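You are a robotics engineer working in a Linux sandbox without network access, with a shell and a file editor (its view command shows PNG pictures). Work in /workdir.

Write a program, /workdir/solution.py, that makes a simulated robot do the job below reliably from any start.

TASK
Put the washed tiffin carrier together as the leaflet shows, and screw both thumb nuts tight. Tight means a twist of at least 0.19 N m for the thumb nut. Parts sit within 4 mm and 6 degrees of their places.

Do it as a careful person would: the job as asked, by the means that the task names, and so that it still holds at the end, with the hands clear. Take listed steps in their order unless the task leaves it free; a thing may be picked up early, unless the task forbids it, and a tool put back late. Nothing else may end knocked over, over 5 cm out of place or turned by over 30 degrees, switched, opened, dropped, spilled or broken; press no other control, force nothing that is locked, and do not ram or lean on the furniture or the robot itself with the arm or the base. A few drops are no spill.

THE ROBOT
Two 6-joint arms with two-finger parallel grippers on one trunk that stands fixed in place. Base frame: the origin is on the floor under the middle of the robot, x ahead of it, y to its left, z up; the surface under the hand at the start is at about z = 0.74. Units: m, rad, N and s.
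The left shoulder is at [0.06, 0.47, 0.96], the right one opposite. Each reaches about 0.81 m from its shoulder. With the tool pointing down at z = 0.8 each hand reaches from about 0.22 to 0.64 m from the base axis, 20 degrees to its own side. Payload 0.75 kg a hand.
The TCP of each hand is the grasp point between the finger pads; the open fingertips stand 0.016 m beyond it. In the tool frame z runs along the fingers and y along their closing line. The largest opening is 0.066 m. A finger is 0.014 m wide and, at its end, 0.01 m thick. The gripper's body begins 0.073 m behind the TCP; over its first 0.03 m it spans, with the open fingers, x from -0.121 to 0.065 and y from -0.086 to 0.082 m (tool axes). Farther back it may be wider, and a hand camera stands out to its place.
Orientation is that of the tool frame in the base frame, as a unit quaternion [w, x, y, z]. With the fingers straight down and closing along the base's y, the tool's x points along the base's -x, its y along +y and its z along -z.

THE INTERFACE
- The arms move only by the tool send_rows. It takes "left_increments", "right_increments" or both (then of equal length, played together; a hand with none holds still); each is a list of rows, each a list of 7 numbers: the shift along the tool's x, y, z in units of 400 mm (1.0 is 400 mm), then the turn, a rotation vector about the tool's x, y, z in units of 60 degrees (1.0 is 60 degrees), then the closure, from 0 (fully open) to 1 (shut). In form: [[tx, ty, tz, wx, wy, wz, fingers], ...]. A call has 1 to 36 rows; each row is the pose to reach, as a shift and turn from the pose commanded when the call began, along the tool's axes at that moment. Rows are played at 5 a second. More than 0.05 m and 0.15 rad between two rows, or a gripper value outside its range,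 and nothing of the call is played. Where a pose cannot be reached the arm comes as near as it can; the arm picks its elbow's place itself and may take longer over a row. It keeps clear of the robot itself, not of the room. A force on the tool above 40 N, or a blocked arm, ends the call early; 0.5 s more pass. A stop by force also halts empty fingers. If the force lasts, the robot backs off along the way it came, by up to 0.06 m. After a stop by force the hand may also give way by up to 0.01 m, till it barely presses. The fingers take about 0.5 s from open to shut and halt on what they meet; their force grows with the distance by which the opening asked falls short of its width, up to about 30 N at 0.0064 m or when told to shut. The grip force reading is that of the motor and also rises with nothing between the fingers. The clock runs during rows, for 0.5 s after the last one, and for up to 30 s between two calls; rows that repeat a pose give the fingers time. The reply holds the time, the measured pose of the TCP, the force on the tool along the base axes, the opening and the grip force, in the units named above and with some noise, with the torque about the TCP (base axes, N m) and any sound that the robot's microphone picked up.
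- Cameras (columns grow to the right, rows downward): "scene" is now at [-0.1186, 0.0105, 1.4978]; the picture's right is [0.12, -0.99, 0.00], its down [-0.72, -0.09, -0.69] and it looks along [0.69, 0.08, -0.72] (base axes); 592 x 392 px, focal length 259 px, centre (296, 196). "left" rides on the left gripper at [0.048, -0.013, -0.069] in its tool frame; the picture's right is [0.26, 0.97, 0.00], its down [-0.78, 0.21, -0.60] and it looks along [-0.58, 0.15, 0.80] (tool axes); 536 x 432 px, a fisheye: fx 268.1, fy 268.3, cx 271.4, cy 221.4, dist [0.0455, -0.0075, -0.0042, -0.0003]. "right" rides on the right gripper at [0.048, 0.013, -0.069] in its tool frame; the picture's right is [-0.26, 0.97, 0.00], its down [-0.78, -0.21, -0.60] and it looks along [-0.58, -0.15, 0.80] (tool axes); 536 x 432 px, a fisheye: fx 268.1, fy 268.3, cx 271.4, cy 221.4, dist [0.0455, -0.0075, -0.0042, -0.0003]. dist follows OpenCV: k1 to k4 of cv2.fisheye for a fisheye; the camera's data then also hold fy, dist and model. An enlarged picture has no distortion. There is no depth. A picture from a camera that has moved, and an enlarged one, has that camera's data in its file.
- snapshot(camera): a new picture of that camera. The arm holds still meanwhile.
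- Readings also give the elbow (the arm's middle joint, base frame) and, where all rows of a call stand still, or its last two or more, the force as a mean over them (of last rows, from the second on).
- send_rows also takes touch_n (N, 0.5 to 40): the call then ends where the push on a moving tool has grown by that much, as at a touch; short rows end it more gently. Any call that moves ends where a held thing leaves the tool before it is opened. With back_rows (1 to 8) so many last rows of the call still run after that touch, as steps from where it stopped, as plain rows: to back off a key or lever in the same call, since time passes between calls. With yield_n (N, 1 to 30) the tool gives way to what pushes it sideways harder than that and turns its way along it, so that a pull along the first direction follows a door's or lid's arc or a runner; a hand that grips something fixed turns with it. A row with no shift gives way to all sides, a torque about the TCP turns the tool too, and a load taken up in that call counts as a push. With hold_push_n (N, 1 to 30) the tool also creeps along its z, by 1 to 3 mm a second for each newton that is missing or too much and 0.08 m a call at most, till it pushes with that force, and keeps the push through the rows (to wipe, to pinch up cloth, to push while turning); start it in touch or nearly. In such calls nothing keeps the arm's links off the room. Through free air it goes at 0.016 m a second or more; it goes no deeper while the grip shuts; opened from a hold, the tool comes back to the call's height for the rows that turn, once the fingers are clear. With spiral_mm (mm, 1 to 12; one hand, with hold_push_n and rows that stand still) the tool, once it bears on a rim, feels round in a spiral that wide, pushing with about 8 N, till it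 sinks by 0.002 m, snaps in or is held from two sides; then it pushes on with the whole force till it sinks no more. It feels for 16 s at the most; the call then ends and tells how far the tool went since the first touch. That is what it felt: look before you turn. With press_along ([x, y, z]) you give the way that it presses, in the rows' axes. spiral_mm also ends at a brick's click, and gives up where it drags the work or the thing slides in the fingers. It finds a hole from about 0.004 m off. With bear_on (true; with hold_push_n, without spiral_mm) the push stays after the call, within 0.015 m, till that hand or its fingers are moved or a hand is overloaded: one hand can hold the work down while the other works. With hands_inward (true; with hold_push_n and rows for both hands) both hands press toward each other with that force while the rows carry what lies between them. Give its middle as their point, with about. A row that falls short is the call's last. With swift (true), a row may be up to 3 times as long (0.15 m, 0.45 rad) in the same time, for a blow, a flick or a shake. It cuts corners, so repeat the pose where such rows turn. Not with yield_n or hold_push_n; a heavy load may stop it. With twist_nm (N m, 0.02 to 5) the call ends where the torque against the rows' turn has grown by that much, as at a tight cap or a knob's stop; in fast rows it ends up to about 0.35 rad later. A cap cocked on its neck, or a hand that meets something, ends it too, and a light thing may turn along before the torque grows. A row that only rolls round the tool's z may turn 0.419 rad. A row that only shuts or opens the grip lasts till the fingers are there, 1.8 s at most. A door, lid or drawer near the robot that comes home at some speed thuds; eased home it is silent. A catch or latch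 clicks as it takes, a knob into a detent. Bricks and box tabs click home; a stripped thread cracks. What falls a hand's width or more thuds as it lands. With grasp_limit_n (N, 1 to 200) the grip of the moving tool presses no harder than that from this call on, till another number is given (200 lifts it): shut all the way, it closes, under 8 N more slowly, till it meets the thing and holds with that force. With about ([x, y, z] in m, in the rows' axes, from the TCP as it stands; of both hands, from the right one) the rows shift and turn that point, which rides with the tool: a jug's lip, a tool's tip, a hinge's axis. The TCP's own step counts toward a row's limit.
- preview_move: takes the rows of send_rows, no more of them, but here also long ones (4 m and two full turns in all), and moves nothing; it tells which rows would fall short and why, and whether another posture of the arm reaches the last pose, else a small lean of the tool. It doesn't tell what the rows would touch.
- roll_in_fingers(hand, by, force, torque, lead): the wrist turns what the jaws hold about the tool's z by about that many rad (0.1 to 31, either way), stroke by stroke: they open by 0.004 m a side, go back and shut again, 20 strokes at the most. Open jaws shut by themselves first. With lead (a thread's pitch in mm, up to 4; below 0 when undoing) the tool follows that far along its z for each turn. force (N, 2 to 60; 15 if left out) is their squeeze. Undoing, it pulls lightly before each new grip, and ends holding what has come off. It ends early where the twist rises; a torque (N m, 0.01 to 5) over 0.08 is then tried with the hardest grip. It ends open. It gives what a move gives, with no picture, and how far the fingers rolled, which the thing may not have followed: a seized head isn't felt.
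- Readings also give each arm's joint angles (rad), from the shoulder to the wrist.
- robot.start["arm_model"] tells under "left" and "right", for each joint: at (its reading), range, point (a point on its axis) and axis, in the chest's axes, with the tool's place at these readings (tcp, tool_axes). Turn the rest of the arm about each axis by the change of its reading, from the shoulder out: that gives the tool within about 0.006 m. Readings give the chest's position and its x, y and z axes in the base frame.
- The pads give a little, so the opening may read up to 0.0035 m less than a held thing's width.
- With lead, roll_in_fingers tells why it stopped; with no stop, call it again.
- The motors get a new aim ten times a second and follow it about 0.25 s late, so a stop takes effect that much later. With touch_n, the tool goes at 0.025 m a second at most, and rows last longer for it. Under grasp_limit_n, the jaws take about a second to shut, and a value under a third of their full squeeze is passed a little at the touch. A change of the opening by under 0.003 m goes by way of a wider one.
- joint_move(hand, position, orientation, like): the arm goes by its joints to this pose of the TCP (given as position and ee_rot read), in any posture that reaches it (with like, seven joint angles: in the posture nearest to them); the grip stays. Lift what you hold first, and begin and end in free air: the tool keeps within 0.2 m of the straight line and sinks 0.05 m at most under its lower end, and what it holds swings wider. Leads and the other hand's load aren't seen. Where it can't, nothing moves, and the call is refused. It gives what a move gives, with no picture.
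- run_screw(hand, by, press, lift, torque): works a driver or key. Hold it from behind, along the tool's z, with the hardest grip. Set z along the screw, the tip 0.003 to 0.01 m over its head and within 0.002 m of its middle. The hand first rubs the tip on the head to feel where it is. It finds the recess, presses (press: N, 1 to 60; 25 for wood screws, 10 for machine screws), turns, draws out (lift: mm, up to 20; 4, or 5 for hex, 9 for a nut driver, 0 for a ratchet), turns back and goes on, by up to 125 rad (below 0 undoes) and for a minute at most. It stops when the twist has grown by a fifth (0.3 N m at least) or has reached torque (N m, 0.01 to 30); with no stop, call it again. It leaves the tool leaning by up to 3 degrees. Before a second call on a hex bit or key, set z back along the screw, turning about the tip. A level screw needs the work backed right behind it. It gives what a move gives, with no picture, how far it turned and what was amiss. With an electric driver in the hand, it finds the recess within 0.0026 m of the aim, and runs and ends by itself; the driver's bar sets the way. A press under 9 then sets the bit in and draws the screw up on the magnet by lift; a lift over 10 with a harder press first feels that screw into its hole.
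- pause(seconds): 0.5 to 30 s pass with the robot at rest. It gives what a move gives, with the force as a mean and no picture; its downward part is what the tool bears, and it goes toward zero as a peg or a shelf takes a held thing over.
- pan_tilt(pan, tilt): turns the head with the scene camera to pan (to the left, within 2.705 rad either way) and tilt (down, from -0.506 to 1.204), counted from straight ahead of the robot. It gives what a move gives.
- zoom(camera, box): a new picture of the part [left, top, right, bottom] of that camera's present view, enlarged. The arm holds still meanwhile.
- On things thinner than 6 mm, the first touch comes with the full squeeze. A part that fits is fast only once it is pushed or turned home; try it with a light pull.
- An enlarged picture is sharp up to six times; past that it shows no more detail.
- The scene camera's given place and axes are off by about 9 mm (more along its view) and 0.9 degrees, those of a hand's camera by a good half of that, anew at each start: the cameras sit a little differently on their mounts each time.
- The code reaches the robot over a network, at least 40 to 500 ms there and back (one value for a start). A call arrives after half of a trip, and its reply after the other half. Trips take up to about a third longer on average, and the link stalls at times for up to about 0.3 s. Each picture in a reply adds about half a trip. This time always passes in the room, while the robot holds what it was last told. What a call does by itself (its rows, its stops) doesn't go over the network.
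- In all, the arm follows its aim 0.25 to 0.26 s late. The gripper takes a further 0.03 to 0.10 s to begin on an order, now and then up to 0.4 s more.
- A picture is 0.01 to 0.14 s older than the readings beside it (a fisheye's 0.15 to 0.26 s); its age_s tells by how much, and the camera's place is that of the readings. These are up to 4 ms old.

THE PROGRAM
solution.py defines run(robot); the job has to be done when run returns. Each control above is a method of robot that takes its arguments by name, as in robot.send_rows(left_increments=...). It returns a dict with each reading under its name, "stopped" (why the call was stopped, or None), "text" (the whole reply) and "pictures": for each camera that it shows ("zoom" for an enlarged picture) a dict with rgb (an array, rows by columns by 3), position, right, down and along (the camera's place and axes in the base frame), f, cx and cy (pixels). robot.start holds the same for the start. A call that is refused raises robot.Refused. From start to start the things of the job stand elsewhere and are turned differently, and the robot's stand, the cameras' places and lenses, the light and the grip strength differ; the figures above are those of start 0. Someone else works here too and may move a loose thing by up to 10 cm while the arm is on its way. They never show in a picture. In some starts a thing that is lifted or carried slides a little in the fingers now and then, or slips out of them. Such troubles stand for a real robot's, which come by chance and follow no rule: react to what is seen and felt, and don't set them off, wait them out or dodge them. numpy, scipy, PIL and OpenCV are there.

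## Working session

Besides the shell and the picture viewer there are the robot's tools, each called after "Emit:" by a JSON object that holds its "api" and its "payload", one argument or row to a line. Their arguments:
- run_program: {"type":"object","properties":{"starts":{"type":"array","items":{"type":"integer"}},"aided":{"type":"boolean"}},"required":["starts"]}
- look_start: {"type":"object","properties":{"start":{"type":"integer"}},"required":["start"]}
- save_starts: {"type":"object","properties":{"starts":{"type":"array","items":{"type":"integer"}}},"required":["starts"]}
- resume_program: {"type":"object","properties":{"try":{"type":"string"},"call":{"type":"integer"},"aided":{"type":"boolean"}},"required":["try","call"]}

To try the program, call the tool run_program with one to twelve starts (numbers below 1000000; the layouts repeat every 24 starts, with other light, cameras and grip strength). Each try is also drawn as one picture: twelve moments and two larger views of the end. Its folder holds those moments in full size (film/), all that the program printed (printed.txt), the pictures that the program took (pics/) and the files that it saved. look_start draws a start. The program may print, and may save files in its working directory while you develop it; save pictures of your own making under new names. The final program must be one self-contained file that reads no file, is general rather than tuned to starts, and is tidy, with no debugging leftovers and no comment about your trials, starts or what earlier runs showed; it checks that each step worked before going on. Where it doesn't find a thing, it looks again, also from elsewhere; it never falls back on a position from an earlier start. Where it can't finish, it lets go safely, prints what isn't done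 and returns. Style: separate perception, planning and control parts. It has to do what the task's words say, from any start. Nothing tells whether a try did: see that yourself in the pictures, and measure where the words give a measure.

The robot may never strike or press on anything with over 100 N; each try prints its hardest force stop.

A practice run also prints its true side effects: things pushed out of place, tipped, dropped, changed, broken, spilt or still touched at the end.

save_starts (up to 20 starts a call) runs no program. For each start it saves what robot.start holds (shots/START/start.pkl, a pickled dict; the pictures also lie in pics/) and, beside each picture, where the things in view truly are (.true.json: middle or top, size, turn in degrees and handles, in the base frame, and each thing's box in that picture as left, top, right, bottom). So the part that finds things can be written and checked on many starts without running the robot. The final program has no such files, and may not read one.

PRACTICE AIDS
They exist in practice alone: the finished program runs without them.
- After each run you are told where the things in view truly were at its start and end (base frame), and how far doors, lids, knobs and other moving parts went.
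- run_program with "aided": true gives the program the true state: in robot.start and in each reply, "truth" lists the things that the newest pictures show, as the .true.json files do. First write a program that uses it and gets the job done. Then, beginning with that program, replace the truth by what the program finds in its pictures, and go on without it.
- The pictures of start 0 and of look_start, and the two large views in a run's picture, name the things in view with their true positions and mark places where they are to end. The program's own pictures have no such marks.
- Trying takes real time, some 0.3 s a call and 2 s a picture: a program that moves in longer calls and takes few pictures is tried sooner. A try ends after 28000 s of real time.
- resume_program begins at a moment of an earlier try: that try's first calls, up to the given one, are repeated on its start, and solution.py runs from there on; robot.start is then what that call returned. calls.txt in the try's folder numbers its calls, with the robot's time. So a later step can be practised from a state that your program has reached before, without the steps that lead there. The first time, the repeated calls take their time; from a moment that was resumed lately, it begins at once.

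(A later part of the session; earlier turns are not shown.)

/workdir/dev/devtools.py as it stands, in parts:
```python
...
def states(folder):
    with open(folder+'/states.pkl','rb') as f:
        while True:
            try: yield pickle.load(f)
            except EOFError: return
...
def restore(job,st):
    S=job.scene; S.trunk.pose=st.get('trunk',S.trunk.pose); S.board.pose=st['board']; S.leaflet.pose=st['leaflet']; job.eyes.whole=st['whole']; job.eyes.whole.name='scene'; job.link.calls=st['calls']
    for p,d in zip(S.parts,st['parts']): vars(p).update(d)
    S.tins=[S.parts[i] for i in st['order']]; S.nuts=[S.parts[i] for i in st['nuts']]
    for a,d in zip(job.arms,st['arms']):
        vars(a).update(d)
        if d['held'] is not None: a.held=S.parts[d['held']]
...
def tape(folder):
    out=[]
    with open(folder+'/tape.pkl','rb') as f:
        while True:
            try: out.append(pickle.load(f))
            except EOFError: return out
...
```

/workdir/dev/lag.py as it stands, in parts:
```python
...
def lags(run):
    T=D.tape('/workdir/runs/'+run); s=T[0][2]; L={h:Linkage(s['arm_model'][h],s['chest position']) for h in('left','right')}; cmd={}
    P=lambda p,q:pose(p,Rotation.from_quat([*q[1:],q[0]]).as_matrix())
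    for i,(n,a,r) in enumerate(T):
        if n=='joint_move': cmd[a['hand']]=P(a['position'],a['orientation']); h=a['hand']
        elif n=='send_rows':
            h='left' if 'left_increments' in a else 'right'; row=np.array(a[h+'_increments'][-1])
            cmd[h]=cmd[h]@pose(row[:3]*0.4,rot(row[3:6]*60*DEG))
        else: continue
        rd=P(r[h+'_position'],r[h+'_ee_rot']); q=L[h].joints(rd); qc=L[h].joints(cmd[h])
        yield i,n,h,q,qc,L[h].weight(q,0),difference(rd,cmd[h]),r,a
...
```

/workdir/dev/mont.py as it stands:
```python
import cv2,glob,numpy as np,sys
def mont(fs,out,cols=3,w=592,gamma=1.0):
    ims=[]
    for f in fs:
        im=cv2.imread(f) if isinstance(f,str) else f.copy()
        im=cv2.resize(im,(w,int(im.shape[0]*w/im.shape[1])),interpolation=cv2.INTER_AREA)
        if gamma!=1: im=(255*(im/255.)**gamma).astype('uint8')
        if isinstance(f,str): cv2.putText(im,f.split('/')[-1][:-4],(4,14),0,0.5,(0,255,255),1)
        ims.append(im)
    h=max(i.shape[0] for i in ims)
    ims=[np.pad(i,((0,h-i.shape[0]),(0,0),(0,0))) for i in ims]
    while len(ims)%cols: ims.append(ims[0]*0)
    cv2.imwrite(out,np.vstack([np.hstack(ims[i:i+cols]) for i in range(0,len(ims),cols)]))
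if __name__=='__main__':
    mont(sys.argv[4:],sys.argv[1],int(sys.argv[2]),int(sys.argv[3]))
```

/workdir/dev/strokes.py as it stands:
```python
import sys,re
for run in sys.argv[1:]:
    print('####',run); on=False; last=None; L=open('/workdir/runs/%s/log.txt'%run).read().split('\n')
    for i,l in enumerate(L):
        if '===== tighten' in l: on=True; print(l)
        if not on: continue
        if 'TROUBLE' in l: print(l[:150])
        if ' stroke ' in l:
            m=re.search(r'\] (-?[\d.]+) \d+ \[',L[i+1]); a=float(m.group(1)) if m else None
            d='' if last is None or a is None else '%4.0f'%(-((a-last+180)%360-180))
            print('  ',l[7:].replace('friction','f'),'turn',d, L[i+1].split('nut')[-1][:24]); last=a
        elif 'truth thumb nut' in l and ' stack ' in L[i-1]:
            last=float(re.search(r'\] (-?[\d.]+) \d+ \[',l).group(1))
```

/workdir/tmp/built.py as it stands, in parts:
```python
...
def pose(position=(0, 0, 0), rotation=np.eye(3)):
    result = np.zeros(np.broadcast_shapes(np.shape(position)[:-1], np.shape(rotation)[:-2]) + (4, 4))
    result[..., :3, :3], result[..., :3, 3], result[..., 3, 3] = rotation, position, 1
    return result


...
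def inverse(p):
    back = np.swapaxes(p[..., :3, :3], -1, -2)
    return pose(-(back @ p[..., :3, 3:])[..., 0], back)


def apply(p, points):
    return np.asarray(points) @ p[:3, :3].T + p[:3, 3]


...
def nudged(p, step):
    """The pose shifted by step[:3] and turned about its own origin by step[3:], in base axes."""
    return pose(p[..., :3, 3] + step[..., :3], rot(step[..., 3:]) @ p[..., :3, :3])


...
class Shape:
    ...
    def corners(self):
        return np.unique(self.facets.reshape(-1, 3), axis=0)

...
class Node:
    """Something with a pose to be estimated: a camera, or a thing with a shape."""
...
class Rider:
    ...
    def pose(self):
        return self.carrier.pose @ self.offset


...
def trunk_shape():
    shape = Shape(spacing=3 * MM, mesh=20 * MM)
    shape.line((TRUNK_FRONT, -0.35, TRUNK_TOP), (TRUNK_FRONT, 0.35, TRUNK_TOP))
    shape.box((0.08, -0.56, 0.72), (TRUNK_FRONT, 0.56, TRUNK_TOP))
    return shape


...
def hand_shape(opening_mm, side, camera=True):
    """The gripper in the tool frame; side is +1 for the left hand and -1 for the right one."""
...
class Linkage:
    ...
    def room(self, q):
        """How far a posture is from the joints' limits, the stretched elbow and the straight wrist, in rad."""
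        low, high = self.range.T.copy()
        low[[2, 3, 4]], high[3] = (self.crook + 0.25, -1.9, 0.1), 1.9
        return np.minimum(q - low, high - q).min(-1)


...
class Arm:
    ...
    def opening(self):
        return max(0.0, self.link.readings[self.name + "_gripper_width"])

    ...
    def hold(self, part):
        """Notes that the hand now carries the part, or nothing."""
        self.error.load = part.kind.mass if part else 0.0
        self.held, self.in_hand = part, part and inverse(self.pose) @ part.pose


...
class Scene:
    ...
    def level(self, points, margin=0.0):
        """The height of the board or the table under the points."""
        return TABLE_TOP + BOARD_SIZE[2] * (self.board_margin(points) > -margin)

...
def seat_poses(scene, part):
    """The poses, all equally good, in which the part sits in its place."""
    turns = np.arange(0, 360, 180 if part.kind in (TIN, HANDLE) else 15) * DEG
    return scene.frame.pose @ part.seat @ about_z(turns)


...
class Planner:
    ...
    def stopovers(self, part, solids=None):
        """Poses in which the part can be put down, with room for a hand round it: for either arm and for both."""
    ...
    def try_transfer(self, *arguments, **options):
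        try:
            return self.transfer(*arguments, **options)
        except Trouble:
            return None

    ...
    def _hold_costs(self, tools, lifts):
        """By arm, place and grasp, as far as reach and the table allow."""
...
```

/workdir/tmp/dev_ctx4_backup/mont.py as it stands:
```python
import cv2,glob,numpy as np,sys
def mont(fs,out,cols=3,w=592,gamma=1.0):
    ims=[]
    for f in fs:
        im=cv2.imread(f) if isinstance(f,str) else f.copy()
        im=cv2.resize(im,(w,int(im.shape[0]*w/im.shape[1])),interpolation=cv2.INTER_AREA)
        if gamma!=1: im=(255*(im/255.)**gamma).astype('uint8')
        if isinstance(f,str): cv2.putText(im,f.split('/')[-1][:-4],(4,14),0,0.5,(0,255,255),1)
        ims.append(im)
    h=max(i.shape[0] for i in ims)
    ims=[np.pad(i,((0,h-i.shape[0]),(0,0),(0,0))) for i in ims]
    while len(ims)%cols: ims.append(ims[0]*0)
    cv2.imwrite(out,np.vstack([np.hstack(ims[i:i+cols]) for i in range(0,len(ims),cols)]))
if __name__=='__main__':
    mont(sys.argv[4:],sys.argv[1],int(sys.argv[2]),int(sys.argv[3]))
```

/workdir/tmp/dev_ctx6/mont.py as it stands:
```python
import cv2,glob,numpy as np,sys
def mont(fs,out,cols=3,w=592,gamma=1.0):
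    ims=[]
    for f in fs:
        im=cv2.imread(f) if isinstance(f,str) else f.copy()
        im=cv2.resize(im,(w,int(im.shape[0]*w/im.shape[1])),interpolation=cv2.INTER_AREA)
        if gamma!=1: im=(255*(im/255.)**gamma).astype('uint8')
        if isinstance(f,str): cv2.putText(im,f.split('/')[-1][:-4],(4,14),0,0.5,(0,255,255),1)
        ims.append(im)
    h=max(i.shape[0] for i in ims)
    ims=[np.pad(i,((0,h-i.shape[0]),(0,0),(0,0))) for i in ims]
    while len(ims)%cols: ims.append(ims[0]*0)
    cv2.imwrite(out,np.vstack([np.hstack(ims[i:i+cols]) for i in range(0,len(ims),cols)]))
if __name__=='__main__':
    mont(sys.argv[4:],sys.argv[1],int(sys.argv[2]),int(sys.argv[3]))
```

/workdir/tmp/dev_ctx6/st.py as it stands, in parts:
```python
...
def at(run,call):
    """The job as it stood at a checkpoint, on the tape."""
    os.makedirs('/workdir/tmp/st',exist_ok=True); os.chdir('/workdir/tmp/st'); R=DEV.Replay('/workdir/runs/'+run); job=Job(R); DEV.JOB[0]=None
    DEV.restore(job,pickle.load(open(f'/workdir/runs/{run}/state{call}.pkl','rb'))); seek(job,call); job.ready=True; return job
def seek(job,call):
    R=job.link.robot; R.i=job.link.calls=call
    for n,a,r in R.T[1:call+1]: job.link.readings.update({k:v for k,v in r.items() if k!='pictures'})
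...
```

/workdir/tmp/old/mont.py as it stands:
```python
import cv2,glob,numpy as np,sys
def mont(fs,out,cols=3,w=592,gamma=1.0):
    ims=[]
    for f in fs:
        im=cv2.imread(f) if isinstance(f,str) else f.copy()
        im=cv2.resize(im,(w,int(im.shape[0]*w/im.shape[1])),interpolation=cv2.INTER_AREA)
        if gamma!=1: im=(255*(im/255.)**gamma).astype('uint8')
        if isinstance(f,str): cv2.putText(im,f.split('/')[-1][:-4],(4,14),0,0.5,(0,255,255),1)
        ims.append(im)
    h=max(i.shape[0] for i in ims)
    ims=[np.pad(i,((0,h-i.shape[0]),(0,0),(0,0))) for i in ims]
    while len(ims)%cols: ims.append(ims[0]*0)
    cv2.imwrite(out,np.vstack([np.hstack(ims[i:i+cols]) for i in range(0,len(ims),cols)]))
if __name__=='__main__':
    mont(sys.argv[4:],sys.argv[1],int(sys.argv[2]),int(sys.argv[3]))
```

```bash
cd /workdir/dev; python strokes.py 031_start25 031_start35 031_start54| cut -c1-140 | awk 'NR>8' | grep -v "\[0\.0[0-9 ]* *-\?0\.0[0-9 ]* *-\?0\.0" | head -90
```

```text
   #475 stroke 2 of 7 f 0.06 [ 0.03  0.02 -0.  ] turn   51  [0.385, -0.089, 0.927] 
   #504 stroke 2 of 7 f 0.07 [0.06 0.03 0.19] turn   29  [0.385, -0.089, 0.926] 
   #507 stroke 3 of 7 f 0.07 [0.29 0.13 0.27] turn    1  [0.384, -0.089, 0.926] 
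   #510 stroke 4 of 7 f 0.07 [0.24 0.13 0.24] turn   -0  [0.384, -0.089, 0.926] 
1000.7 #519 ===== tighten
   #544 stroke 0 of 7 f 0.05 [0.23 0.14 0.14] turn    3  [0.394, 0.058, 0.929] 5
   #547 stroke 1 of 7 f 0.05 [ 0.21  0.17 -0.05] turn    3  [0.397, 0.059, 0.929] 5
   #550 stroke 2 of 7 f 0.05 [ 0.21  0.06 -0.08] turn   -0  [0.397, 0.059, 0.929] 5
1058.3 #559 TROUBLE the nut did not come tight on the handle
1071.6 #564 ===== tighten
1113.1 #589 TROUBLE the left arm was stopped: stopped in row 2 (left hand): the held thing left the tool; the commanded pose is now the meas
1133.0 #599 ===== tighten
   #624 stroke 0 of 7 f 0.08 [0.01 0.03 0.25] turn    1  [0.39, 0.053, 0.929] 53
   #627 stroke 1 of 7 f 0.08 [0.12 0.11 0.14] turn    1  [0.391, 0.053, 0.929] 5
   #630 stroke 2 of 7 f 0.08 [0.03 0.05 0.12] turn    1  [0.389, 0.053, 0.929] 5
   #633 stroke 3 of 7 f 0.08 [-0.03  0.06  0.09] turn    1  [0.39, 0.053, 0.929] 50
   #636 stroke 4 of 7 f 0.08 [-0.07  0.17  0.09] turn    2  [0.394, 0.053, 0.929] 4
   #639 stroke 5 of 7 f 0.08 [-0.03  0.14  0.1 ] turn   -1  [0.393, 0.052, 0.929] 4
   #642 stroke 6 of 7 f 0.08 [-0.11  0.17  0.1 ] turn   -1  [0.39, 0.051, 0.929] 50
1215.5 #651 TROUBLE the nut did not come tight on the handle
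1228.7 #656 ===== tighten
   #680 stroke 0 of 8 f 0.06 [0.13 0.25 0.22] turn   -0  [0.389, 0.049, 0.929] 5
   #683 stroke 1 of 8 f 0.06 [0.05 0.24 0.18] turn    2  [0.39, 0.049, 0.929] 49
   #686 stroke 2 of 8 f 0.06 [0.12 0.22 0.13] turn    3  [0.391, 0.05, 0.929] 46
1288.9 #695 TROUBLE the nut did not come tight on the handle
1302.3 #700 ===== tighten
   #725 stroke 0 of 8 f 0.06 [0.06 0.21 0.04] turn   -0  [0.388, 0.048, 0.929] 5
   #728 stroke 1 of 8 f 0.06 [0.05 0.25 0.05] turn    3  [0.389, 0.048, 0.929] 4
   #731 stroke 2 of 8 f 0.06 [0.11 0.18 0.13] turn    4  [0.389, 0.048, 0.929] 4
1363.6 #740 TROUBLE the nut did not come tight on the handle
#### 031_start35
1083.1 #505 ===== tighten
   #532 stroke 1 of 7 f 0.09 [-0.   -0.04  0.01] turn   51  [0.372, 0.066, 0.928] -
   #535 stroke 2 of 7 f 0.09 [ 0.01 -0.   -0.01] turn   50  [0.373, 0.066, 0.928] -
   #538 stroke 3 of 7 f 0.09 [ 0.    0.01 -0.02] turn   51  [0.373, 0.066, 0.928] 1
   #541 stroke 4 of 7 f 0.09 [-0.02 -0.01 -0.01] turn   51  [0.373, 0.066, 0.928] 8
   #547 stroke 6 of 7 f 0.09 [ 0.01 -0.03  0.01] turn   50  [0.373, 0.067, 0.928] -
   #558 stroke 0 of 7 f 0.08 [-0.    0.    0.03] turn   52  [0.373, 0.067, 0.927] -
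   #564 stroke 2 of 7 f 0.08 [0.04 0.2  0.35] turn   41  [0.374, 0.067, 0.927] -
   #567 stroke 3 of 7 f 0.08 [0.19 0.33 0.33] turn    5  [0.378, 0.067, 0.927] -
   #570 stroke 4 of 7 f 0.08 [0.18 0.32 0.24] turn    2  [0.378, 0.067, 0.927] -
1205.7 #579 ===== tighten
   #607 stroke 1 of 8 f 0.05 [ 0.03  0.06 -0.  ] turn   45  [0.357, -0.08, 0.928] -
   #616 stroke 4 of 8 f 0.05 [0.1  0.05 0.05] turn   45  [0.357, -0.08, 0.928] 1
   #622 stroke 6 of 8 f 0.05 [0.12 0.14 0.16] turn   45  [0.356, -0.08, 0.928] 2
   #625 stroke 7 of 8 f 0.05 [0.18 0.17 0.2 ] turn   42  [0.356, -0.08, 0.928] -
   #636 stroke 0 of 8 f 0.05 [0.21 0.23 0.22] turn   29  [0.355, -0.08, 0.927] -
1310.1 #645 TROUBLE the nut did not come tight on the handle
1323.9 #650 ===== tighten
   #674 stroke 0 of 8 f 0.06 [ 0.05 -0.01  0.13] turn   41  [0.354, -0.078, 0.927] 
   #677 stroke 1 of 8 f 0.06 [0.3  0.24 0.34] turn   15  [0.352, -0.078, 0.927] 
   #680 stroke 2 of 8 f 0.06 [0.31 0.28 0.32] turn   -0  [0.352, -0.077, 0.927] 
   #683 stroke 3 of 8 f 0.06 [0.3  0.25 0.29] turn   -0  [0.352, -0.077, 0.927] 
#### 031_start54
 951.2 #449 ===== tighten
   #474 stroke 0 of 7 f 0.08 [ 0.02 -0.01 -0.04] turn   51  [0.43, 0.074, 0.928] -3
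   #477 stroke 1 of 7 f 0.08 [-0.    0.   -0.02] turn   50  [0.43, 0.074, 0.928] -8
   #480 stroke 2 of 7 f 0.08 [-0.    0.    0.03] turn   51  [0.429, 0.074, 0.928] -
   #483 stroke 3 of 7 f 0.08 [ 0.05  0.01 -0.02] turn   52  [0.43, 0.074, 0.928] 16
   #486 stroke 4 of 7 f 0.08 [-0.01  0.03  0.04] turn   50  [0.43, 0.074, 0.928] 11
   #489 stroke 5 of 7 f 0.08 [-0.01 -0.02  0.06] turn   51  [0.43, 0.074, 0.928] 68
   #492 stroke 6 of 7 f 0.08 [-0.01  0.01  0.01] turn   51  [0.428, 0.074, 0.928] 1
   #509 stroke 2 of 7 f 0.05 [0.06 0.15 0.2 ] turn   50  [0.428, 0.075, 0.927] -
   #512 stroke 3 of 7 f 0.05 [0.11 0.3  0.41] turn   28  [0.43, 0.075, 0.927] -1
   #515 stroke 4 of 7 f 0.05 [0.31 0.28 0.34] turn    4  [0.43, 0.075, 0.927] -1
1073.4 #524 ===== tighten
   #561 stroke 4 of 8 f 0.05 [0.08 0.18 0.13] turn   44  [0.403, -0.072, 0.928] 
   #564 stroke 5 of 8 f 0.05 [0.09 0.12 0.06] turn   40  [0.404, -0.072, 0.928] 
   #567 stroke 6 of 8 f 0.05 [0.17 0.14 0.21] turn   44  [0.403, -0.072, 0.928] 
   #570 stroke 7 of 8 f 0.05 [0.06 0.16 0.16] turn   41  [0.403, -0.072, 0.928] 
1161.4 #579 TROUBLE the nut did not come tight on the handle
1175.2 #584 ===== tighten
   #611 stroke 1 of 8 f 0.07 [0.03 0.09 0.17] turn   29  [0.401, -0.069, 0.927] 
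   #614 stroke 2 of 8 f 0.07 [0.2  0.32 0.22] turn   -0  [0.4, -0.068, 0.927] 15
1232.5 #616 TROUBLE the right arm was stopped: stopped in row 2 (right hand): the held thing left the tool; the commanded pose is now the me
1252.8 #626 ===== tighten
   #656 stroke 0 of 8 f 0.06 [0.21 0.43] turn    1  [0.406, -0.068, 0.927] 
```

```bash
cd /workdir/dev; cat > trunkgap.py <<'E'
import sys,glob; from st import *
trunk=Node(pose(),trunk_shape())
for folder in sys.argv[1:]:
    try: T=DEV.tape(folder)
    except Exception as e: continue
    out=[]
    for i,(n,a,r) in enumerate(T):
        flag=[k for k in r if 'reach' in k]
        if flag: print(folder[-12:],i,flag,r['text'][r['text'].find('out of reach')-12:][:330].replace('\n',' / '))
        for h,side in(('left',1),('right',-1)):
            if n=='send_rows' and h+'_increments' in a:
                w,x,y,z=r[h+'_ee_rot']; P=pose(r[h+'_position'],Rotation.from_quat([x,y,z,w]).as_matrix())
                sk=hand_shape(round(max(0,r[h+'_gripper_width'])/MM),side).skin; pts=apply(P,sk)
                d=np.hypot(np.maximum(pts[:,0]-0.15,0),np.maximum(pts[:,2]-0.89,0)); k=d.argmin()
                if d[k]<0.04 or flag: out.append('%d%s%s:%.0f@%s'%(i,h[0],'!'*bool(flag),d[k]*1000,(sk[k]*1000).round().astype(int).tolist()))
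    print(folder[-12:],' '.join(out)[:700])
E
python trunkgap.py /workdir/runs/031_* /workdir/runs/030_* /workdir/runs/029_* /workdir/runs/028_* 2>&1 | cut -c1-900
```

```text
/031_start25 39l:10@[-36, 86, -100] 43l:30@[-36, 86, -100] 44l:30@[-36, 86, -100] 45l:30@[-36, 86, -100] 114l:27@[-36, -86, -73] 115l:27@[-36, -86, -73] 116l:36@[-36, -86, -73]
/031_start31 52l:19@[-121, -22, -73] 53l:19@[-121, -22, -73] 54l:25@[-121, -22, -73] 372r:36@[-36, 86, -75] 373r:36@[-36, 86, -75] 374r:36@[-36, 86, -75]
/031_start35 119l:31@[66, -28, -64] 121l:24@[26, -86, -100] 122l:23@[26, -86, -100] 123l:28@[26, -86, -73] 195r:39@[-121, 22, -73] 196r:39@[-121, 22, -73] 358r:28@[56, -2, -64] 394r:28@[-27, 41, -45] 404r:29@[66, 28, -64] 405r:29@[66, 28, -64] 406r:29@[66, 28, -64]
/031_start37 38r:20@[-27, 60, -44] 330r:27@[66, -2, -64] 331r:27@[66, -2, -64] 332r:27@[66, -2, -64]
/031_start48 36l:25@[66, -28, -64] 226r:31@[66, 28, -64] 230r:30@[66, 28, -100] 231r:30@[66, 28, -100] 232r:31@[66, 28, -73] 317l:27@[26, 86, -73] 318l:27@[26, 86, -73] 319l:27@[26, 86, -73]
/031_start50 43l:26@[56, -28, -64] 175r:26@[26, -86, -82] 177r:40@[26, -86, -100] 178r:40@[26, -86, -100] 260l:34@[-27, 28, -45]
/031_start54 
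/031_start63 47 ['right hand out of reach, approached as far as the arm can']  / right hand out of reach, approached as far as the arm can: row 6 (row 6: the arm would meet the robot's body; short by 0.004 m and 0.0 rad) / right joints allow a turn about the tool's z of: [0.0, -1.047] / chest position: [-0.0003, 0.0001, 0.9601] / chest axes: [[1.0, 0.0, 0.0], [0.0, 1.0, 0.0], [0.0, 0.0, 1.0]] / head pan, tilt: [-0.
/031_start63 72 ['right hand out of reach, approached as far as the arm can']  / right hand out of reach, approached as far as the arm can: row 9 (row 9: the arm would meet the robot's body; short by 0.005 m and 0.0 rad) / right joints allow a turn about the tool's z of: [0.0, -1.222] / chest position: [-0.0003, 0.0001, 0.9601] / chest axes: [[1.0, 0.0, 0.0], [0.0, 1.0, 0.0], [0.0, 0.0, 1.0]] / head pan, tilt: [-0.
/031_start63 36r:22@[-27, 60, -44] 43r:18@[66, -2, -64] 47r!:9@[26, -86, -73] 48r:9@[26, -86, -73] 49r:8@[26, -86, -73] 50r:39@[66, -2, -64] 62r:35@[-24, 34, -39] 68r:26@[66, -2, -64] 72r!:7@[26, -86, -73] 73r:7@[26, -86, -73] 74r:7@[26, -86, -73] 75r:37@[18, -32, -32] 87r:34@[-22, 32, -33] 93r:39@[-26, 86, -73] 97r:12@[-36, 86, -75] 98r:12@[-36, 86, -75] 99r:12@[-36, 86, -75] 116r:20@[-22, 32, -33] 183r:30@[17, 34, -28]
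s/030_start0 50r:35@[26, -86, -73] 54r:33@[26, -86, -100] 55r:33@[26, -86, -100] 56r:34@[26, -86, -73]
s/030_start3 
```

```bash
cd /workdir/runs/031_start50; grep -v -e picture -e ' obs ' log.txt | cut -c1-170 | sed -n '/#26[0-9] /,$p' | head -50; ls state*; grep -v "^  " printed.txt | head; cat /workdir/dev/p1_geometry.py | sed -n 1,108p
```

```text
 543.1 #263 nut 0.61 [0.196 0.115 0.745] [-0.71 -0.02  0.7 ]
 543.1 #263    truth thumb nut [0.201, 0.108, 0.752] 129.0 45 [0.733, 0.771]
 553.0 #264 ===== nut
 553.0 #264 checkpoint 264 17:11:56 cpu 118
 568.2 #269 nut 0.61 [0.619 0.059 0.74 ] [0. 0. 1.]
 568.2 #269    truth thumb nut [0.623, 0.05, 0.748] -134.0 0 [0.74, 0.757]
 573.3 #270 at grasp    0.8   -0.4    1.4 |  0.11  -0.34   0.09
 574.7 #271 gripped 0.024 33.5    0.9   -0.1    1.8 |  0.13  -0.14  -0.04
 577.3 #274 in hand 0.024    3.6   -1.2   -5.1 |  1.11   3.45  -1.11
 577.3 #274    truth thumb nut [0.623, 0.051, 0.788] -135.0 0 [0.779, 0.797]
 577.3 #274 TROUBLE no hand can bring the nut to its place
 577.3 #277 stack at [0.36  0.03  0.753] 0.84
 577.3 #277 TROUBLE no hand can bring the nut to its place
 577.3 #280 stack at [0.36  0.03  0.753] 0.85
 577.3 #280 TROUBLE no hand can bring the nut to its place
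 577.3 #283 stack at [0.36  0.03  0.753] 0.84
 577.3 #283 TROUBLE no hand can bring the nut to its place
state135.pkl
state172.pkl
state204.pkl
state236.pkl
state264.pkl
state50.pkl
state66.pkl
state98.pkl
states.pkl
votes 873 0
Trouble: the fingers missed the nut
Trouble: no hand can bring the nut to its place
Trouble: no hand can bring the nut to its place
Trouble: no hand can bring the nut to its place
Trouble: no hand can bring the nut to its place
Traceback (most recent call last):
p5_arm.Trouble: no hand can bring the nut to its place

During handling of the above exception, another exception occurred:
import cv2
import numpy as np
from scipy.linalg import block_diag
from scipy.spatial.transform import Rotation

# ======================================================================================
# Rigid-body helpers. A pose is a 4 x 4 matrix, and most functions take stacks of them.
# Lengths are in m and angles in rad.
# ======================================================================================

MM = 0.001
DEG = np.pi / 180
EX, EY, EZ = np.eye(3)
NEXT, LAST = np.array([(1, 2, 0), (2, 0, 1)])


def cross(a, b):
    """As np.cross, which is slow on small arrays."""
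    a, b = np.asarray(a), np.asarray(b)
    return a.take(NEXT, -1) * b.take(LAST, -1) - a.take(LAST, -1) * b.take(NEXT, -1)


def rot(vector):
    vector = np.array(vector, float)
    return Rotation.from_rotvec(vector.reshape(-1, 3)).as_matrix().reshape(vector.shape + (3,))


def rotvec(p):
    return Rotation.from_matrix(p[..., :3, :3].reshape(-1, 3, 3)).as_rotvec().reshape(p.shape[:-2] + (3,))


def pose(position=(0, 0, 0), rotation=np.eye(3)):
    result = np.zeros(np.broadcast_shapes(np.shape(position)[:-1], np.shape(rotation)[:-2]) + (4, 4))
    result[..., :3, :3], result[..., :3, 3], result[..., 3, 3] = rotation, position, 1
    return result


def upright(x, y, z, yaw=0.0):
    return pose((x, y, z), rot(EZ * yaw))


def about_z(angles):
    return pose(rotation=rot(np.outer(angles, EZ)))


def inverse(p):
    back = np.swapaxes(p[..., :3, :3], -1, -2)
    return pose(-(back @ p[..., :3, 3:])[..., 0], back)


def apply(p, points):
    return np.asarray(points) @ p[:3, :3].T + p[:3, 3]


def shifted(p, shift):
    return pose(p[..., :3, 3] + shift, p[..., :3, :3])


def nudged(p, step):
    """The pose shifted by step[:3] and turned about its own origin by step[3:], in base axes."""
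    return pose(p[..., :3, 3] + step[..., :3], rot(step[..., 3:]) @ p[..., :3, :3])


def difference(a, b):
    """The step that nudges pose b into pose a."""
    return np.concatenate([a[..., :3, 3] - b[..., :3, 3], rotvec(a @ inverse(b))], -1)


def blend(a, b, share):
    return nudged(a, share * difference(b, a))


def axes_from(y, z):
    return np.stack([cross(y, z), y, z], -1)


def orthonormal(matrix):
    u, _, vt = np.linalg.svd(matrix)
    return u @ vt


def unit(v):
    return v / (np.linalg.norm(v, axis=-1, keepdims=True) + 1e-12)


def norm(v):
    return float(np.linalg.norm(v))


def yaw_of(p):
    return float(np.arctan2(p[1, 0], p[0, 0]))


def tilt_of(p):
    return float(np.arccos(np.clip(p[2, 2], -1, 1)))


def wrap(angle, period=2 * np.pi):
    return (angle + period / 2) % period - period / 2


def heading(angle):
    return np.array([np.cos(angle), np.sin(angle), 0.0])


def lever(arm):
    """Turns a nudge about one point into the same motion as a nudge about the point that lies at arm from it."""
    return np.block([[np.eye(3), cross(np.eye(3), arm).T], [np.zeros((3, 3)), np.eye(3)]])
```

```bash
cd /workdir/runs/031_start50; grep -v -e ' obs ' log.txt | cut -c1-170 | sed -n '/#236 /,/#274 /p' | head -60; grep -e plan printed.txt | tail -8 | cut -c1-200; cd /workdir/dev; python - <<'E'
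from st import *
for tag,call,info,st in DEV.states('/workdir/runs/031_start50'):
    if call>=271: print(tag,call,info); break
job=at('031_start50',264); DEV.restore(job,dict(st,whole=job.eyes.whole)); seek(job,274)
S=job.scene; P=job.planner; arm=[a for a in job.arms if a.held][0]; nut=arm.held
print(arm.name,'tool',arm.pose.round(3),'q',arm.joints,'room',arm.linkage.room(arm.joints))
print('in hand',arm.in_hand.round(3))
for k in (0,1):
    if k: nut.pose=nudged(nut.pose,np.array([0.0036,-0.0012,-0.0051,0.02,0.06,-0.02])); arm.hold(nut)
    pl=P.stopovers(nut); tools=pl@inverse(arm.in_hand)
    lowest=(tools[...,2,:3]@hand_shape(40,0).corners.T).min(-1)+tools[...,2,3]-S.level(tools[:,:3,3],-0.02)
    up=pl[:,2,2]>0.9
    print('lowest upright',np.unique((lowest[up]*1000).round(1)),'others',np.unique((lowest[~up]*1000).round(1)))
    c=P._hold_costs(tools[:,None],np.full(len(pl),LIFT)); print(np.isfinite(c).sum((1,2)))
    print(P.try_transfer(nut,seat_poses(S,nut),True))
E
```

```text
 485.7 #236    picture 133
 485.7 #236    picture 134
 485.7 #236    picture 135
 485.7 #236    picture 136
 485.7 #236 look   -1.2   -0.1    0.5 | -0.22   0.11   0.22 miss 1.2 mouth 16 [0.77 0.8 ]
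 485.7 #236    truth carrying handle [0.369, 0.02, 0.951] -91.0 0 [0.915, 0.987]
 485.7 #236    truth carrier frame [0.369, 0.021, 0.841] 89.0 0 [0.75, 0.931]
 485.7 #236 ===== nut
 485.7 #236 checkpoint 236 17:10:32 cpu 112
 502.1 #240    picture 137
 502.1 #242 nut 0.70 [0.599 0.133 0.74 ] [0. 0. 1.]
 502.1 #242    truth thumb nut [0.608, 0.123, 0.748] -135.0 0 [0.74, 0.757]
 502.1 #242    picture 138
 507.4 #243 at grasp    3.8    2.5    3.6 | -0.03  -0.35   0.28
 508.8 #244 gripped 0.0 18.1    3.8    2.5    3.4 |  0.08  -0.57  -0.02
 508.8 #244 TROUBLE the fingers missed the nut
 519.4 #250    picture 139
 519.4 #250 stack at [0.36  0.03  0.752] 0.84
 519.4 #251    picture 140
 519.4 #251 on frame nut (0.29011145315831993, 84) (array([ 0.00616603, -0.00143237, -0.00217373]), 0.06844482692771293)
 519.4 #252    picture 141
 519.4 #252 on frame nut (0.27953519653445574, 85) (array([-0.00414382, -0.00010384, -0.00238272]), 0.08505297770474177)
 519.4 #253    picture 142
 519.4 #254    picture 143
 519.4 #254    picture 144
 528.6 #256    picture 145
 528.6 #258    picture 146
 543.1 #261    picture 147
 543.1 #263 nut 0.61 [0.196 0.115 0.745] [-0.71 -0.02  0.7 ]
 543.1 #263    truth thumb nut [0.201, 0.108, 0.752] 129.0 45 [0.733, 0.771]
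 543.1 #263    picture 148
 553.0 #264 ===== nut
 553.0 #264 checkpoint 264 17:11:56 cpu 118
 568.2 #267    picture 149
 568.2 #269 nut 0.61 [0.619 0.059 0.74 ] [0. 0. 1.]
 568.2 #269    truth thumb nut [0.623, 0.05, 0.748] -134.0 0 [0.74, 0.757]
 568.2 #269    picture 150
 573.3 #270 at grasp    0.8   -0.4    1.4 |  0.11  -0.34   0.09
 574.7 #271 gripped 0.024 33.5    0.9   -0.1    1.8 |  0.13  -0.14  -0.04
 577.3 #274    picture 151
   plan handle [(0, 0, 0, 2)] [0.0, 0.1] 2
   plan nut [(0, 41, 0, 5)] [1.0, 0.65] 134
   plan nut [(0, 41, 0, 5)] [1.0, 0.65] 134
   plan nut [(0, 68, 0, 1)] [5.57, 1.71] 195
   plan nut [(0, 68, 0, 70), (0, 42, 70, 6)] [5.57, 1.01, 0.35, 5.8] 2944
   plan nut [(0, 68, 0, 70), (0, 77, 70, 137), (1, 104, 137, 1)] [5.57, 1.01, 0.35, 1.03, 0.3, 0.35] 5556
    self.put_down(self.planner.transfer(arm.held, self.planner.stopovers(arm.held)))
  File "/workdir/dev/p8_planner.py", line 331, in transfer
observe 272 {'arms': [0], 'focus': [6], 'head': True}
left tool [[-0.61   0.5    0.615  0.613]
 [ 0.357  0.866 -0.351  0.064]
 [-0.708  0.005 -0.706  0.8  ]
 [ 0.     0.     0.     1.   ]] q [-0.652  1.048  0.932  0.236  0.42  -0.263] room 0.174225910905772
in hand [[-0.61   0.356 -0.708  0.01 ]
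 [ 0.501  0.866  0.003 -0.   ]
 [ 0.614 -0.352 -0.706  0.02 ]
 [ 0.     0.     0.     1.   ]]
lowest upright [3.7] others [-44.8  -6.1]
[42 42]
   plan nut [(0, 0, 0, 70), (0, 43, 70, 6)] [0.0, 0.77, 0.35, 5.8] 2475
   plan nut [(0, 0, 0, 70), (0, 43, 70, 144), (1, 76, 144, 15)] [0.0, 0.77, 0.35, 1.04, 0.3, 0.35] 5066
Transfer(arm=<p5_arm.Arm object at 0x7f8a9d0f7770>, grasp=array([[-0.61 ,  0.501,  0.614, -0.006],
       [ 0.356,  0.866, -0.352,  0.004],
       [-0.708,  0.003, -0.706,  0.021],
       [ 0.   ,  0.   ,  0.   ,  1.   ]]), opening=np.float64(0.041999999999999996), goal=array([[-0.  ,  1.  ,  0.  ,  0.29],
       [-1.  , -0.  ,  0.  ,  0.25],
       [ 0.  ,  0.  ,  1.  ,  0.75],
       [ 0.  ,  0.  ,  0.  ,  1.  ]]), seats=False, cost=np.float64(2.8049704344339226))
lowest upright [8.3] others [-43.2  -2. ]
[40 38]
   plan nut [(0, 0, 0, 9)] [0.0, 5.65] 10
   plan nut [(0, 0, 0, 281), (0, 73, 281, 4)] [0.0, 0.85, 0.36, 5.8] 2379
   plan nut [(0, 0, 0, 281), (0, 73, 281, 143), (1, 76, 143, 15)] [0.0, 0.85, 0.36, 1.04, 0.3, 0.35] 4977
Transfer(arm=<p5_arm.Arm object at 0x7f8a9d0f7770>, grasp=array([[-0.574,  0.483,  0.662, -0.011],
       [ 0.329,  0.876, -0.353,  0.005],
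       [-0.75 ,  0.015, -0.661,  0.026],
       [ 0.   ,  0.   ,  0.   ,  1.   ]]), opening=np.float64(0.041999999999999996), goal=array([[-0.5  , -0.866,  0.   ,  0.29 ],
       [ 0.866, -0.5  ,  0.   ,  0.39 ],
       [ 0.   ,  0.   ,  1.   ,  0.75 ],
       [ 0.   ,  0.   ,  0.   ,  1.   ]]), seats=False, cost=np.float64(2.8909778716764327))
```

```bash
cd /workdir/runs; for d in 031_*; do echo $d $(grep checkpoint $d/log.txt | sed -n '1p;$p' | awk '{print $2,$5,$7}') $(tail -1 $d/calls.txt | cut -c1-40) $(du -sm $d | cut -f1)MB; done; df -h /workdir | tail -1; free -m; cat /workdir/dev/sol_dev.py; cat /workdir/dev/replay.py
```

```text
031_start25 #36 16:58:14 12 #700 17:43:01 200 740 1364.2 s zoom 424MB
031_start31 #46 16:58:45 17 #566 17:34:47 187 602 1250.0 s zoom 330MB
031_start35 #45 16:58:57 17 #650 17:39:00 233 697 1408.4 s zoom 426MB
031_start37 #43 16:58:36 15 #561 17:35:27 181 604 1223.8 s zoom 339MB
031_start48 #41 16:58:22 15 #537 17:32:45 173 578 1149.0 s zoom 327MB
031_start50 #50 16:59:01 19 #264 17:11:56 118 283 590.6 s zoom 171MB
031_start54 #46 16:59:03 16 #626 17:36:38 195 670 1333.0 s zoom 386MB
031_start63 #41 16:58:42 16 #187 17:07:17 132 241 487.2 s zoom 125MB
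/dev/vda        252G  5.0G   77G   7% /
               total        used        free      shared  buff/cache   available
Mem:            3987         354        2927          13         933        3632
Swap:              0           0           0
import sys,os; os.environ['OMP_NUM_THREADS']=os.environ['OPENBLAS_NUM_THREADS']='1'; sys.path.insert(0,'/workdir/dev')
from p9_job import *
"""replay.py RUN [solution]: runs a solution against a recorded tape in /workdir/tmp/replay"""
import sys,os,shutil,runpy,time
os.environ['OMP_NUM_THREADS']=os.environ['OPENBLAS_NUM_THREADS']='1'; sys.path.insert(0,'/workdir/dev')
import devtools as D
folder='/workdir/runs/'+sys.argv[1]; d='/workdir/tmp/replay'; shutil.rmtree(d,ignore_errors=True); os.makedirs(d); os.chdir(d)
t=time.time()
try: runpy.run_path(sys.argv[2] if len(sys.argv)>2 else folder+'/solution.py')['run'](D.Replay(folder))
except D.End as e: print('END',e)
print('took %.0f s'%(time.time()-t))
```

```bash
cd /workdir/runs/031_start35; grep -v -e ' obs ' log.txt | cut -c1-150 | grep -B3 -A3 -e TROUBLE | head -40; grep -e "nut" -e Trouble printed.txt | cut -c1-160 | head -70
```

```text
 686.0 #345 stack [0.78 0.77] nut z 169.7
 686.0 #345    truth thumb nut [0.364, -0.089, 0.928] -23.0 0 [0.92, 0.937]
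 686.0 #345    truth carrier frame [0.368, -0.015, 0.841] -93.0 0 [0.75, 0.931]
 686.0 #345 TROUBLE a nut was not found
 700.4 #350    picture 200
 700.4 #350 stack at [ 0.366 -0.012  0.752] 0.83
 700.4 #351    picture 201
--
 718.8 #363    picture 208
 718.8 #364    picture 209
 718.8 #365    picture 210
 730.8 #366 TROUBLE a nut was not found
 730.8 #369    picture 211
 730.8 #369 stack at [ 0.366 -0.012  0.752] 0.83
 730.8 #370    picture 212
--
1310.1 #645 stack [0.77 0.74] nut z 168.0
1310.1 #645    truth thumb nut [0.355, -0.079, 0.927] -46.0 0 [0.919, 0.936]
1310.1 #645    truth carrier frame [0.367, -0.006, 0.841] -99.0 0 [0.75, 0.931]
1310.1 #645 TROUBLE the nut did not come tight on the handle
1323.9 #650    picture 315
1323.9 #650 stack at [ 0.365 -0.003  0.753] 0.84
1323.9 #650    picture 316
   likely nut [(0.85, 0), (0.63, 14), (0.43, 45), (0.37, 45)]
  nut sweep 0.00 fit 0.85 [ 0.605 -0.056  0.74 ] 0
  nut sweep 0.00 fit 0.62 [ 0.593 -0.063  0.745] 45
   likely nut [(0.46, 45), (0.34, 45), (0.56, 102), (0.32, 35)]
  nut sweep 0.00 fit 0.37 [ 0.546 -0.19   0.762] 90
  nut sweep 0.00 fit 0.45 [ 0.545 -0.169  0.755] 45
   plan nut [(1, 214, 0, 14)] [1.43, 1.72] 136
   plan nut [(1, 214, 0, 14)] [1.43, 1.72] 136
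   plan nut [(1, 16, 0, 8)] [0.51, 0.41] 106
   plan nut [(1, 134, 0, 23)] [0.03, 0.17] 50
   plan nut [(1, 45, 0, 17)] [0.94, 0.17] 74
   plan nut [(1, 75, 0, 15)] [0.0, 0.17] 39
   plan nut [(1, 14, 0, 7)] [0.03, 0.17] 53
   plan nut [(1, 134, 0, 23)] [0.02, 0.17] 52
   plan nut [(1, 214, 0, 23)] [1.43, 1.03] 412
   plan nut [(1, 214, 0, 23)] [1.43, 1.03] 412
   plan nut [(1, 0, 0, 23)] [0.0, 0.49] 34
   plan nut [(1, 75, 0, 15)] [0.0, 0.17] 39
   plan nut [(1, 75, 0, 15)] [0.0, 0.17] 39
   plan nut [(1, 104, 0, 1)] [0.0, 0.21] 53
   plan nut [(1, 104, 0, 1)] [0.0, 0.21] 53
   plan nut [(1, 0, 0, 1)] [0.0, 0.22] 4
Trouble: a nut was not found
   likely nut [(0.33, 45), (0.26, 45), (0.17, 45), (0.23, 45)]
   likely nut [(0.52, 90), (0.54, 90)]
  nut sweep 0.00 fit 0.47 [ 0.191 -0.005  0.753] 91
  nut sweep 0.00 fit 0.61 [ 0.198 -0.163  0.747] 79
   likely nut [(0.51, 92), (0.56, 97), (0.5, 25)]
  nut sweep 0.00 fit 0.41 [ 0.222 -0.103  0.765] 91
  nut sweep 0.00 fit 0.48 [ 0.189 -0.172  0.756] 60
  nut sweep 0.00 fit 0.45 [ 0.189 -0.152  0.757] 64
Trouble: a nut was not found
   likely nut [(0.3, 45), (0.26, 45), (0.28, 45), (0.23, 45)]
   likely nut [(0.57, 45), (0.29, 90), (0.29, 98), (0.46, 82)]
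  nut sweep 0.00 fit 0.55 [ 0.183 -0.002  0.745] 45
  nut sweep 0.00 fit 0.44 [0.315 0.267 0.763] 89
   likely nut [(0.53, 70), (0.72, 90), (0.55, 45), (0.39, 99)]
  nut sweep 0.00 fit 0.52 [ 0.175 -0.082  0.753] 90
  nut sweep 0.00 fit 0.54 [ 0.179 -0.055  0.745] 45
  nut sweep 0.00 fit 0.51 [ 0.181 -0.158  0.751] 71
   likely nut [(0.45, 90), (0.2, 46), (0.27, 45), (0.35, 93)]
  nut sweep 0.00 fit 0.30 [0.177 0.125 0.753] 91
   likely nut [(0.79, 90), (0.0, 90), (0.0, 90), (0.0, 90)]
  nut sweep 0.00 fit 0.70 [ 0.201 -0.161  0.753] 91
   plan nut [(1, 1, 0, 236), (1, 5, 236, 13)] [0.38, 0.99, 0.94, 6.34] 991
   plan nut [(1, 0, 0, 338), (1, 6, 338, 13)] [0.0, 0.74, 0.94, 6.34] 878
   plan nut [(1, 5, 0, 13)] [0.35, 6.34] 740
   plan nut [(1, 4, 0, 332), (1, 15, 332, 26), (0, 166, 26, 8)] [0.35, 0.94, 0.91, 0.7, 0.71, 0.41] 5403
   plan nut [(1, 0, 0, 13)] [0.0, 2.05] 7
Trouble: the nut did not come tight on the handle
```

```bash
cd /workdir/runs/031_start35; grep -v -e ' obs ' log.txt | cut -c1-150 | sed -n '/#345 TROUBLE/,/===== nut/p' | grep -v "^.*truth" | awk '{printf "%s ", $0; if (NR%3==0) print ""}' | cut -c1-260; ls ov | sed -n '200,226p' | tr '\n' ' '; python /workdir/dev/mont.py /workdir/tmp/m.jpg 4 400 $(ls ov/20[4-9]* ov/210* ov/21[3-9]* ov/22[0-3]* | head -16)
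```

```text
 686.0 #345 TROUBLE a nut was not found  700.4 #350    picture 200  700.4 #350 stack at [ 0.366 -0.012  0.752] 0.83 
 700.4 #351    picture 201  700.4 #351 on frame nut (0.24926091379898258, 92) (array([ 0.00316415, -0.00030663, -0.00085533]), 0.1531901660446296)  700.4 #351    picture 202 
 706.9 #353    picture 203  706.9 #355    picture 204  706.9 #356    picture 205 
 718.8 #359    picture 206  718.8 #361 nut 0.42 [ 0.193 -0.17   0.755] [0.04 0.93 0.37]  718.8 #361    picture 207 
 718.8 #363    picture 208  718.8 #364    picture 209  718.8 #365    picture 210 
 730.8 #366 TROUBLE a nut was not found  730.8 #369    picture 211  730.8 #369 stack at [ 0.366 -0.012  0.752] 0.83 
 730.8 #370    picture 212  730.8 #370 on frame nut (0.20074825779193992, 88) (array([ 0.00384202,  0.00015359, -0.00091723]), 0.13296840475573302)  730.8 #370    picture 213 
 737.5 #372    picture 214  737.5 #374    picture 215  737.5 #375    picture 216 
 748.2 #378    picture 217  748.2 #380    picture 218  748.2 #381    picture 219 
 748.2 #382    picture 220  760.4 #385    picture 221  760.4 #387    picture 222 
 773.1 #390    picture 223  773.1 #392    picture 224  788.5 #395    picture 225 
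 788.5 #397 nut 0.63 [ 0.202 -0.161  0.753] [-1.   -0.04 -0.01]  788.5 #397    picture 226  797.9 #398 ===== nut 
200_stack.jpg 201_onframe.jpg 202_survey.jpg 203_obs.jpg 204_found.jpg 205_found.jpg 206_obs.jpg 207_nut.jpg 208_found.jpg 209_found.jpg 210_found.jpg 211_stack.jpg 212_onframe.jpg 213_survey.jpg 214_obs.jpg 215_found.jpg 216_found.jpg 217_obs.jpg 218_found.jpg 219_found.jpg 220_found.jpg 221_obs.jpg 222_found.jpg 223_obs.jpg 224_found.jpg 225_obs.jpg 226_nut.jpg 
```

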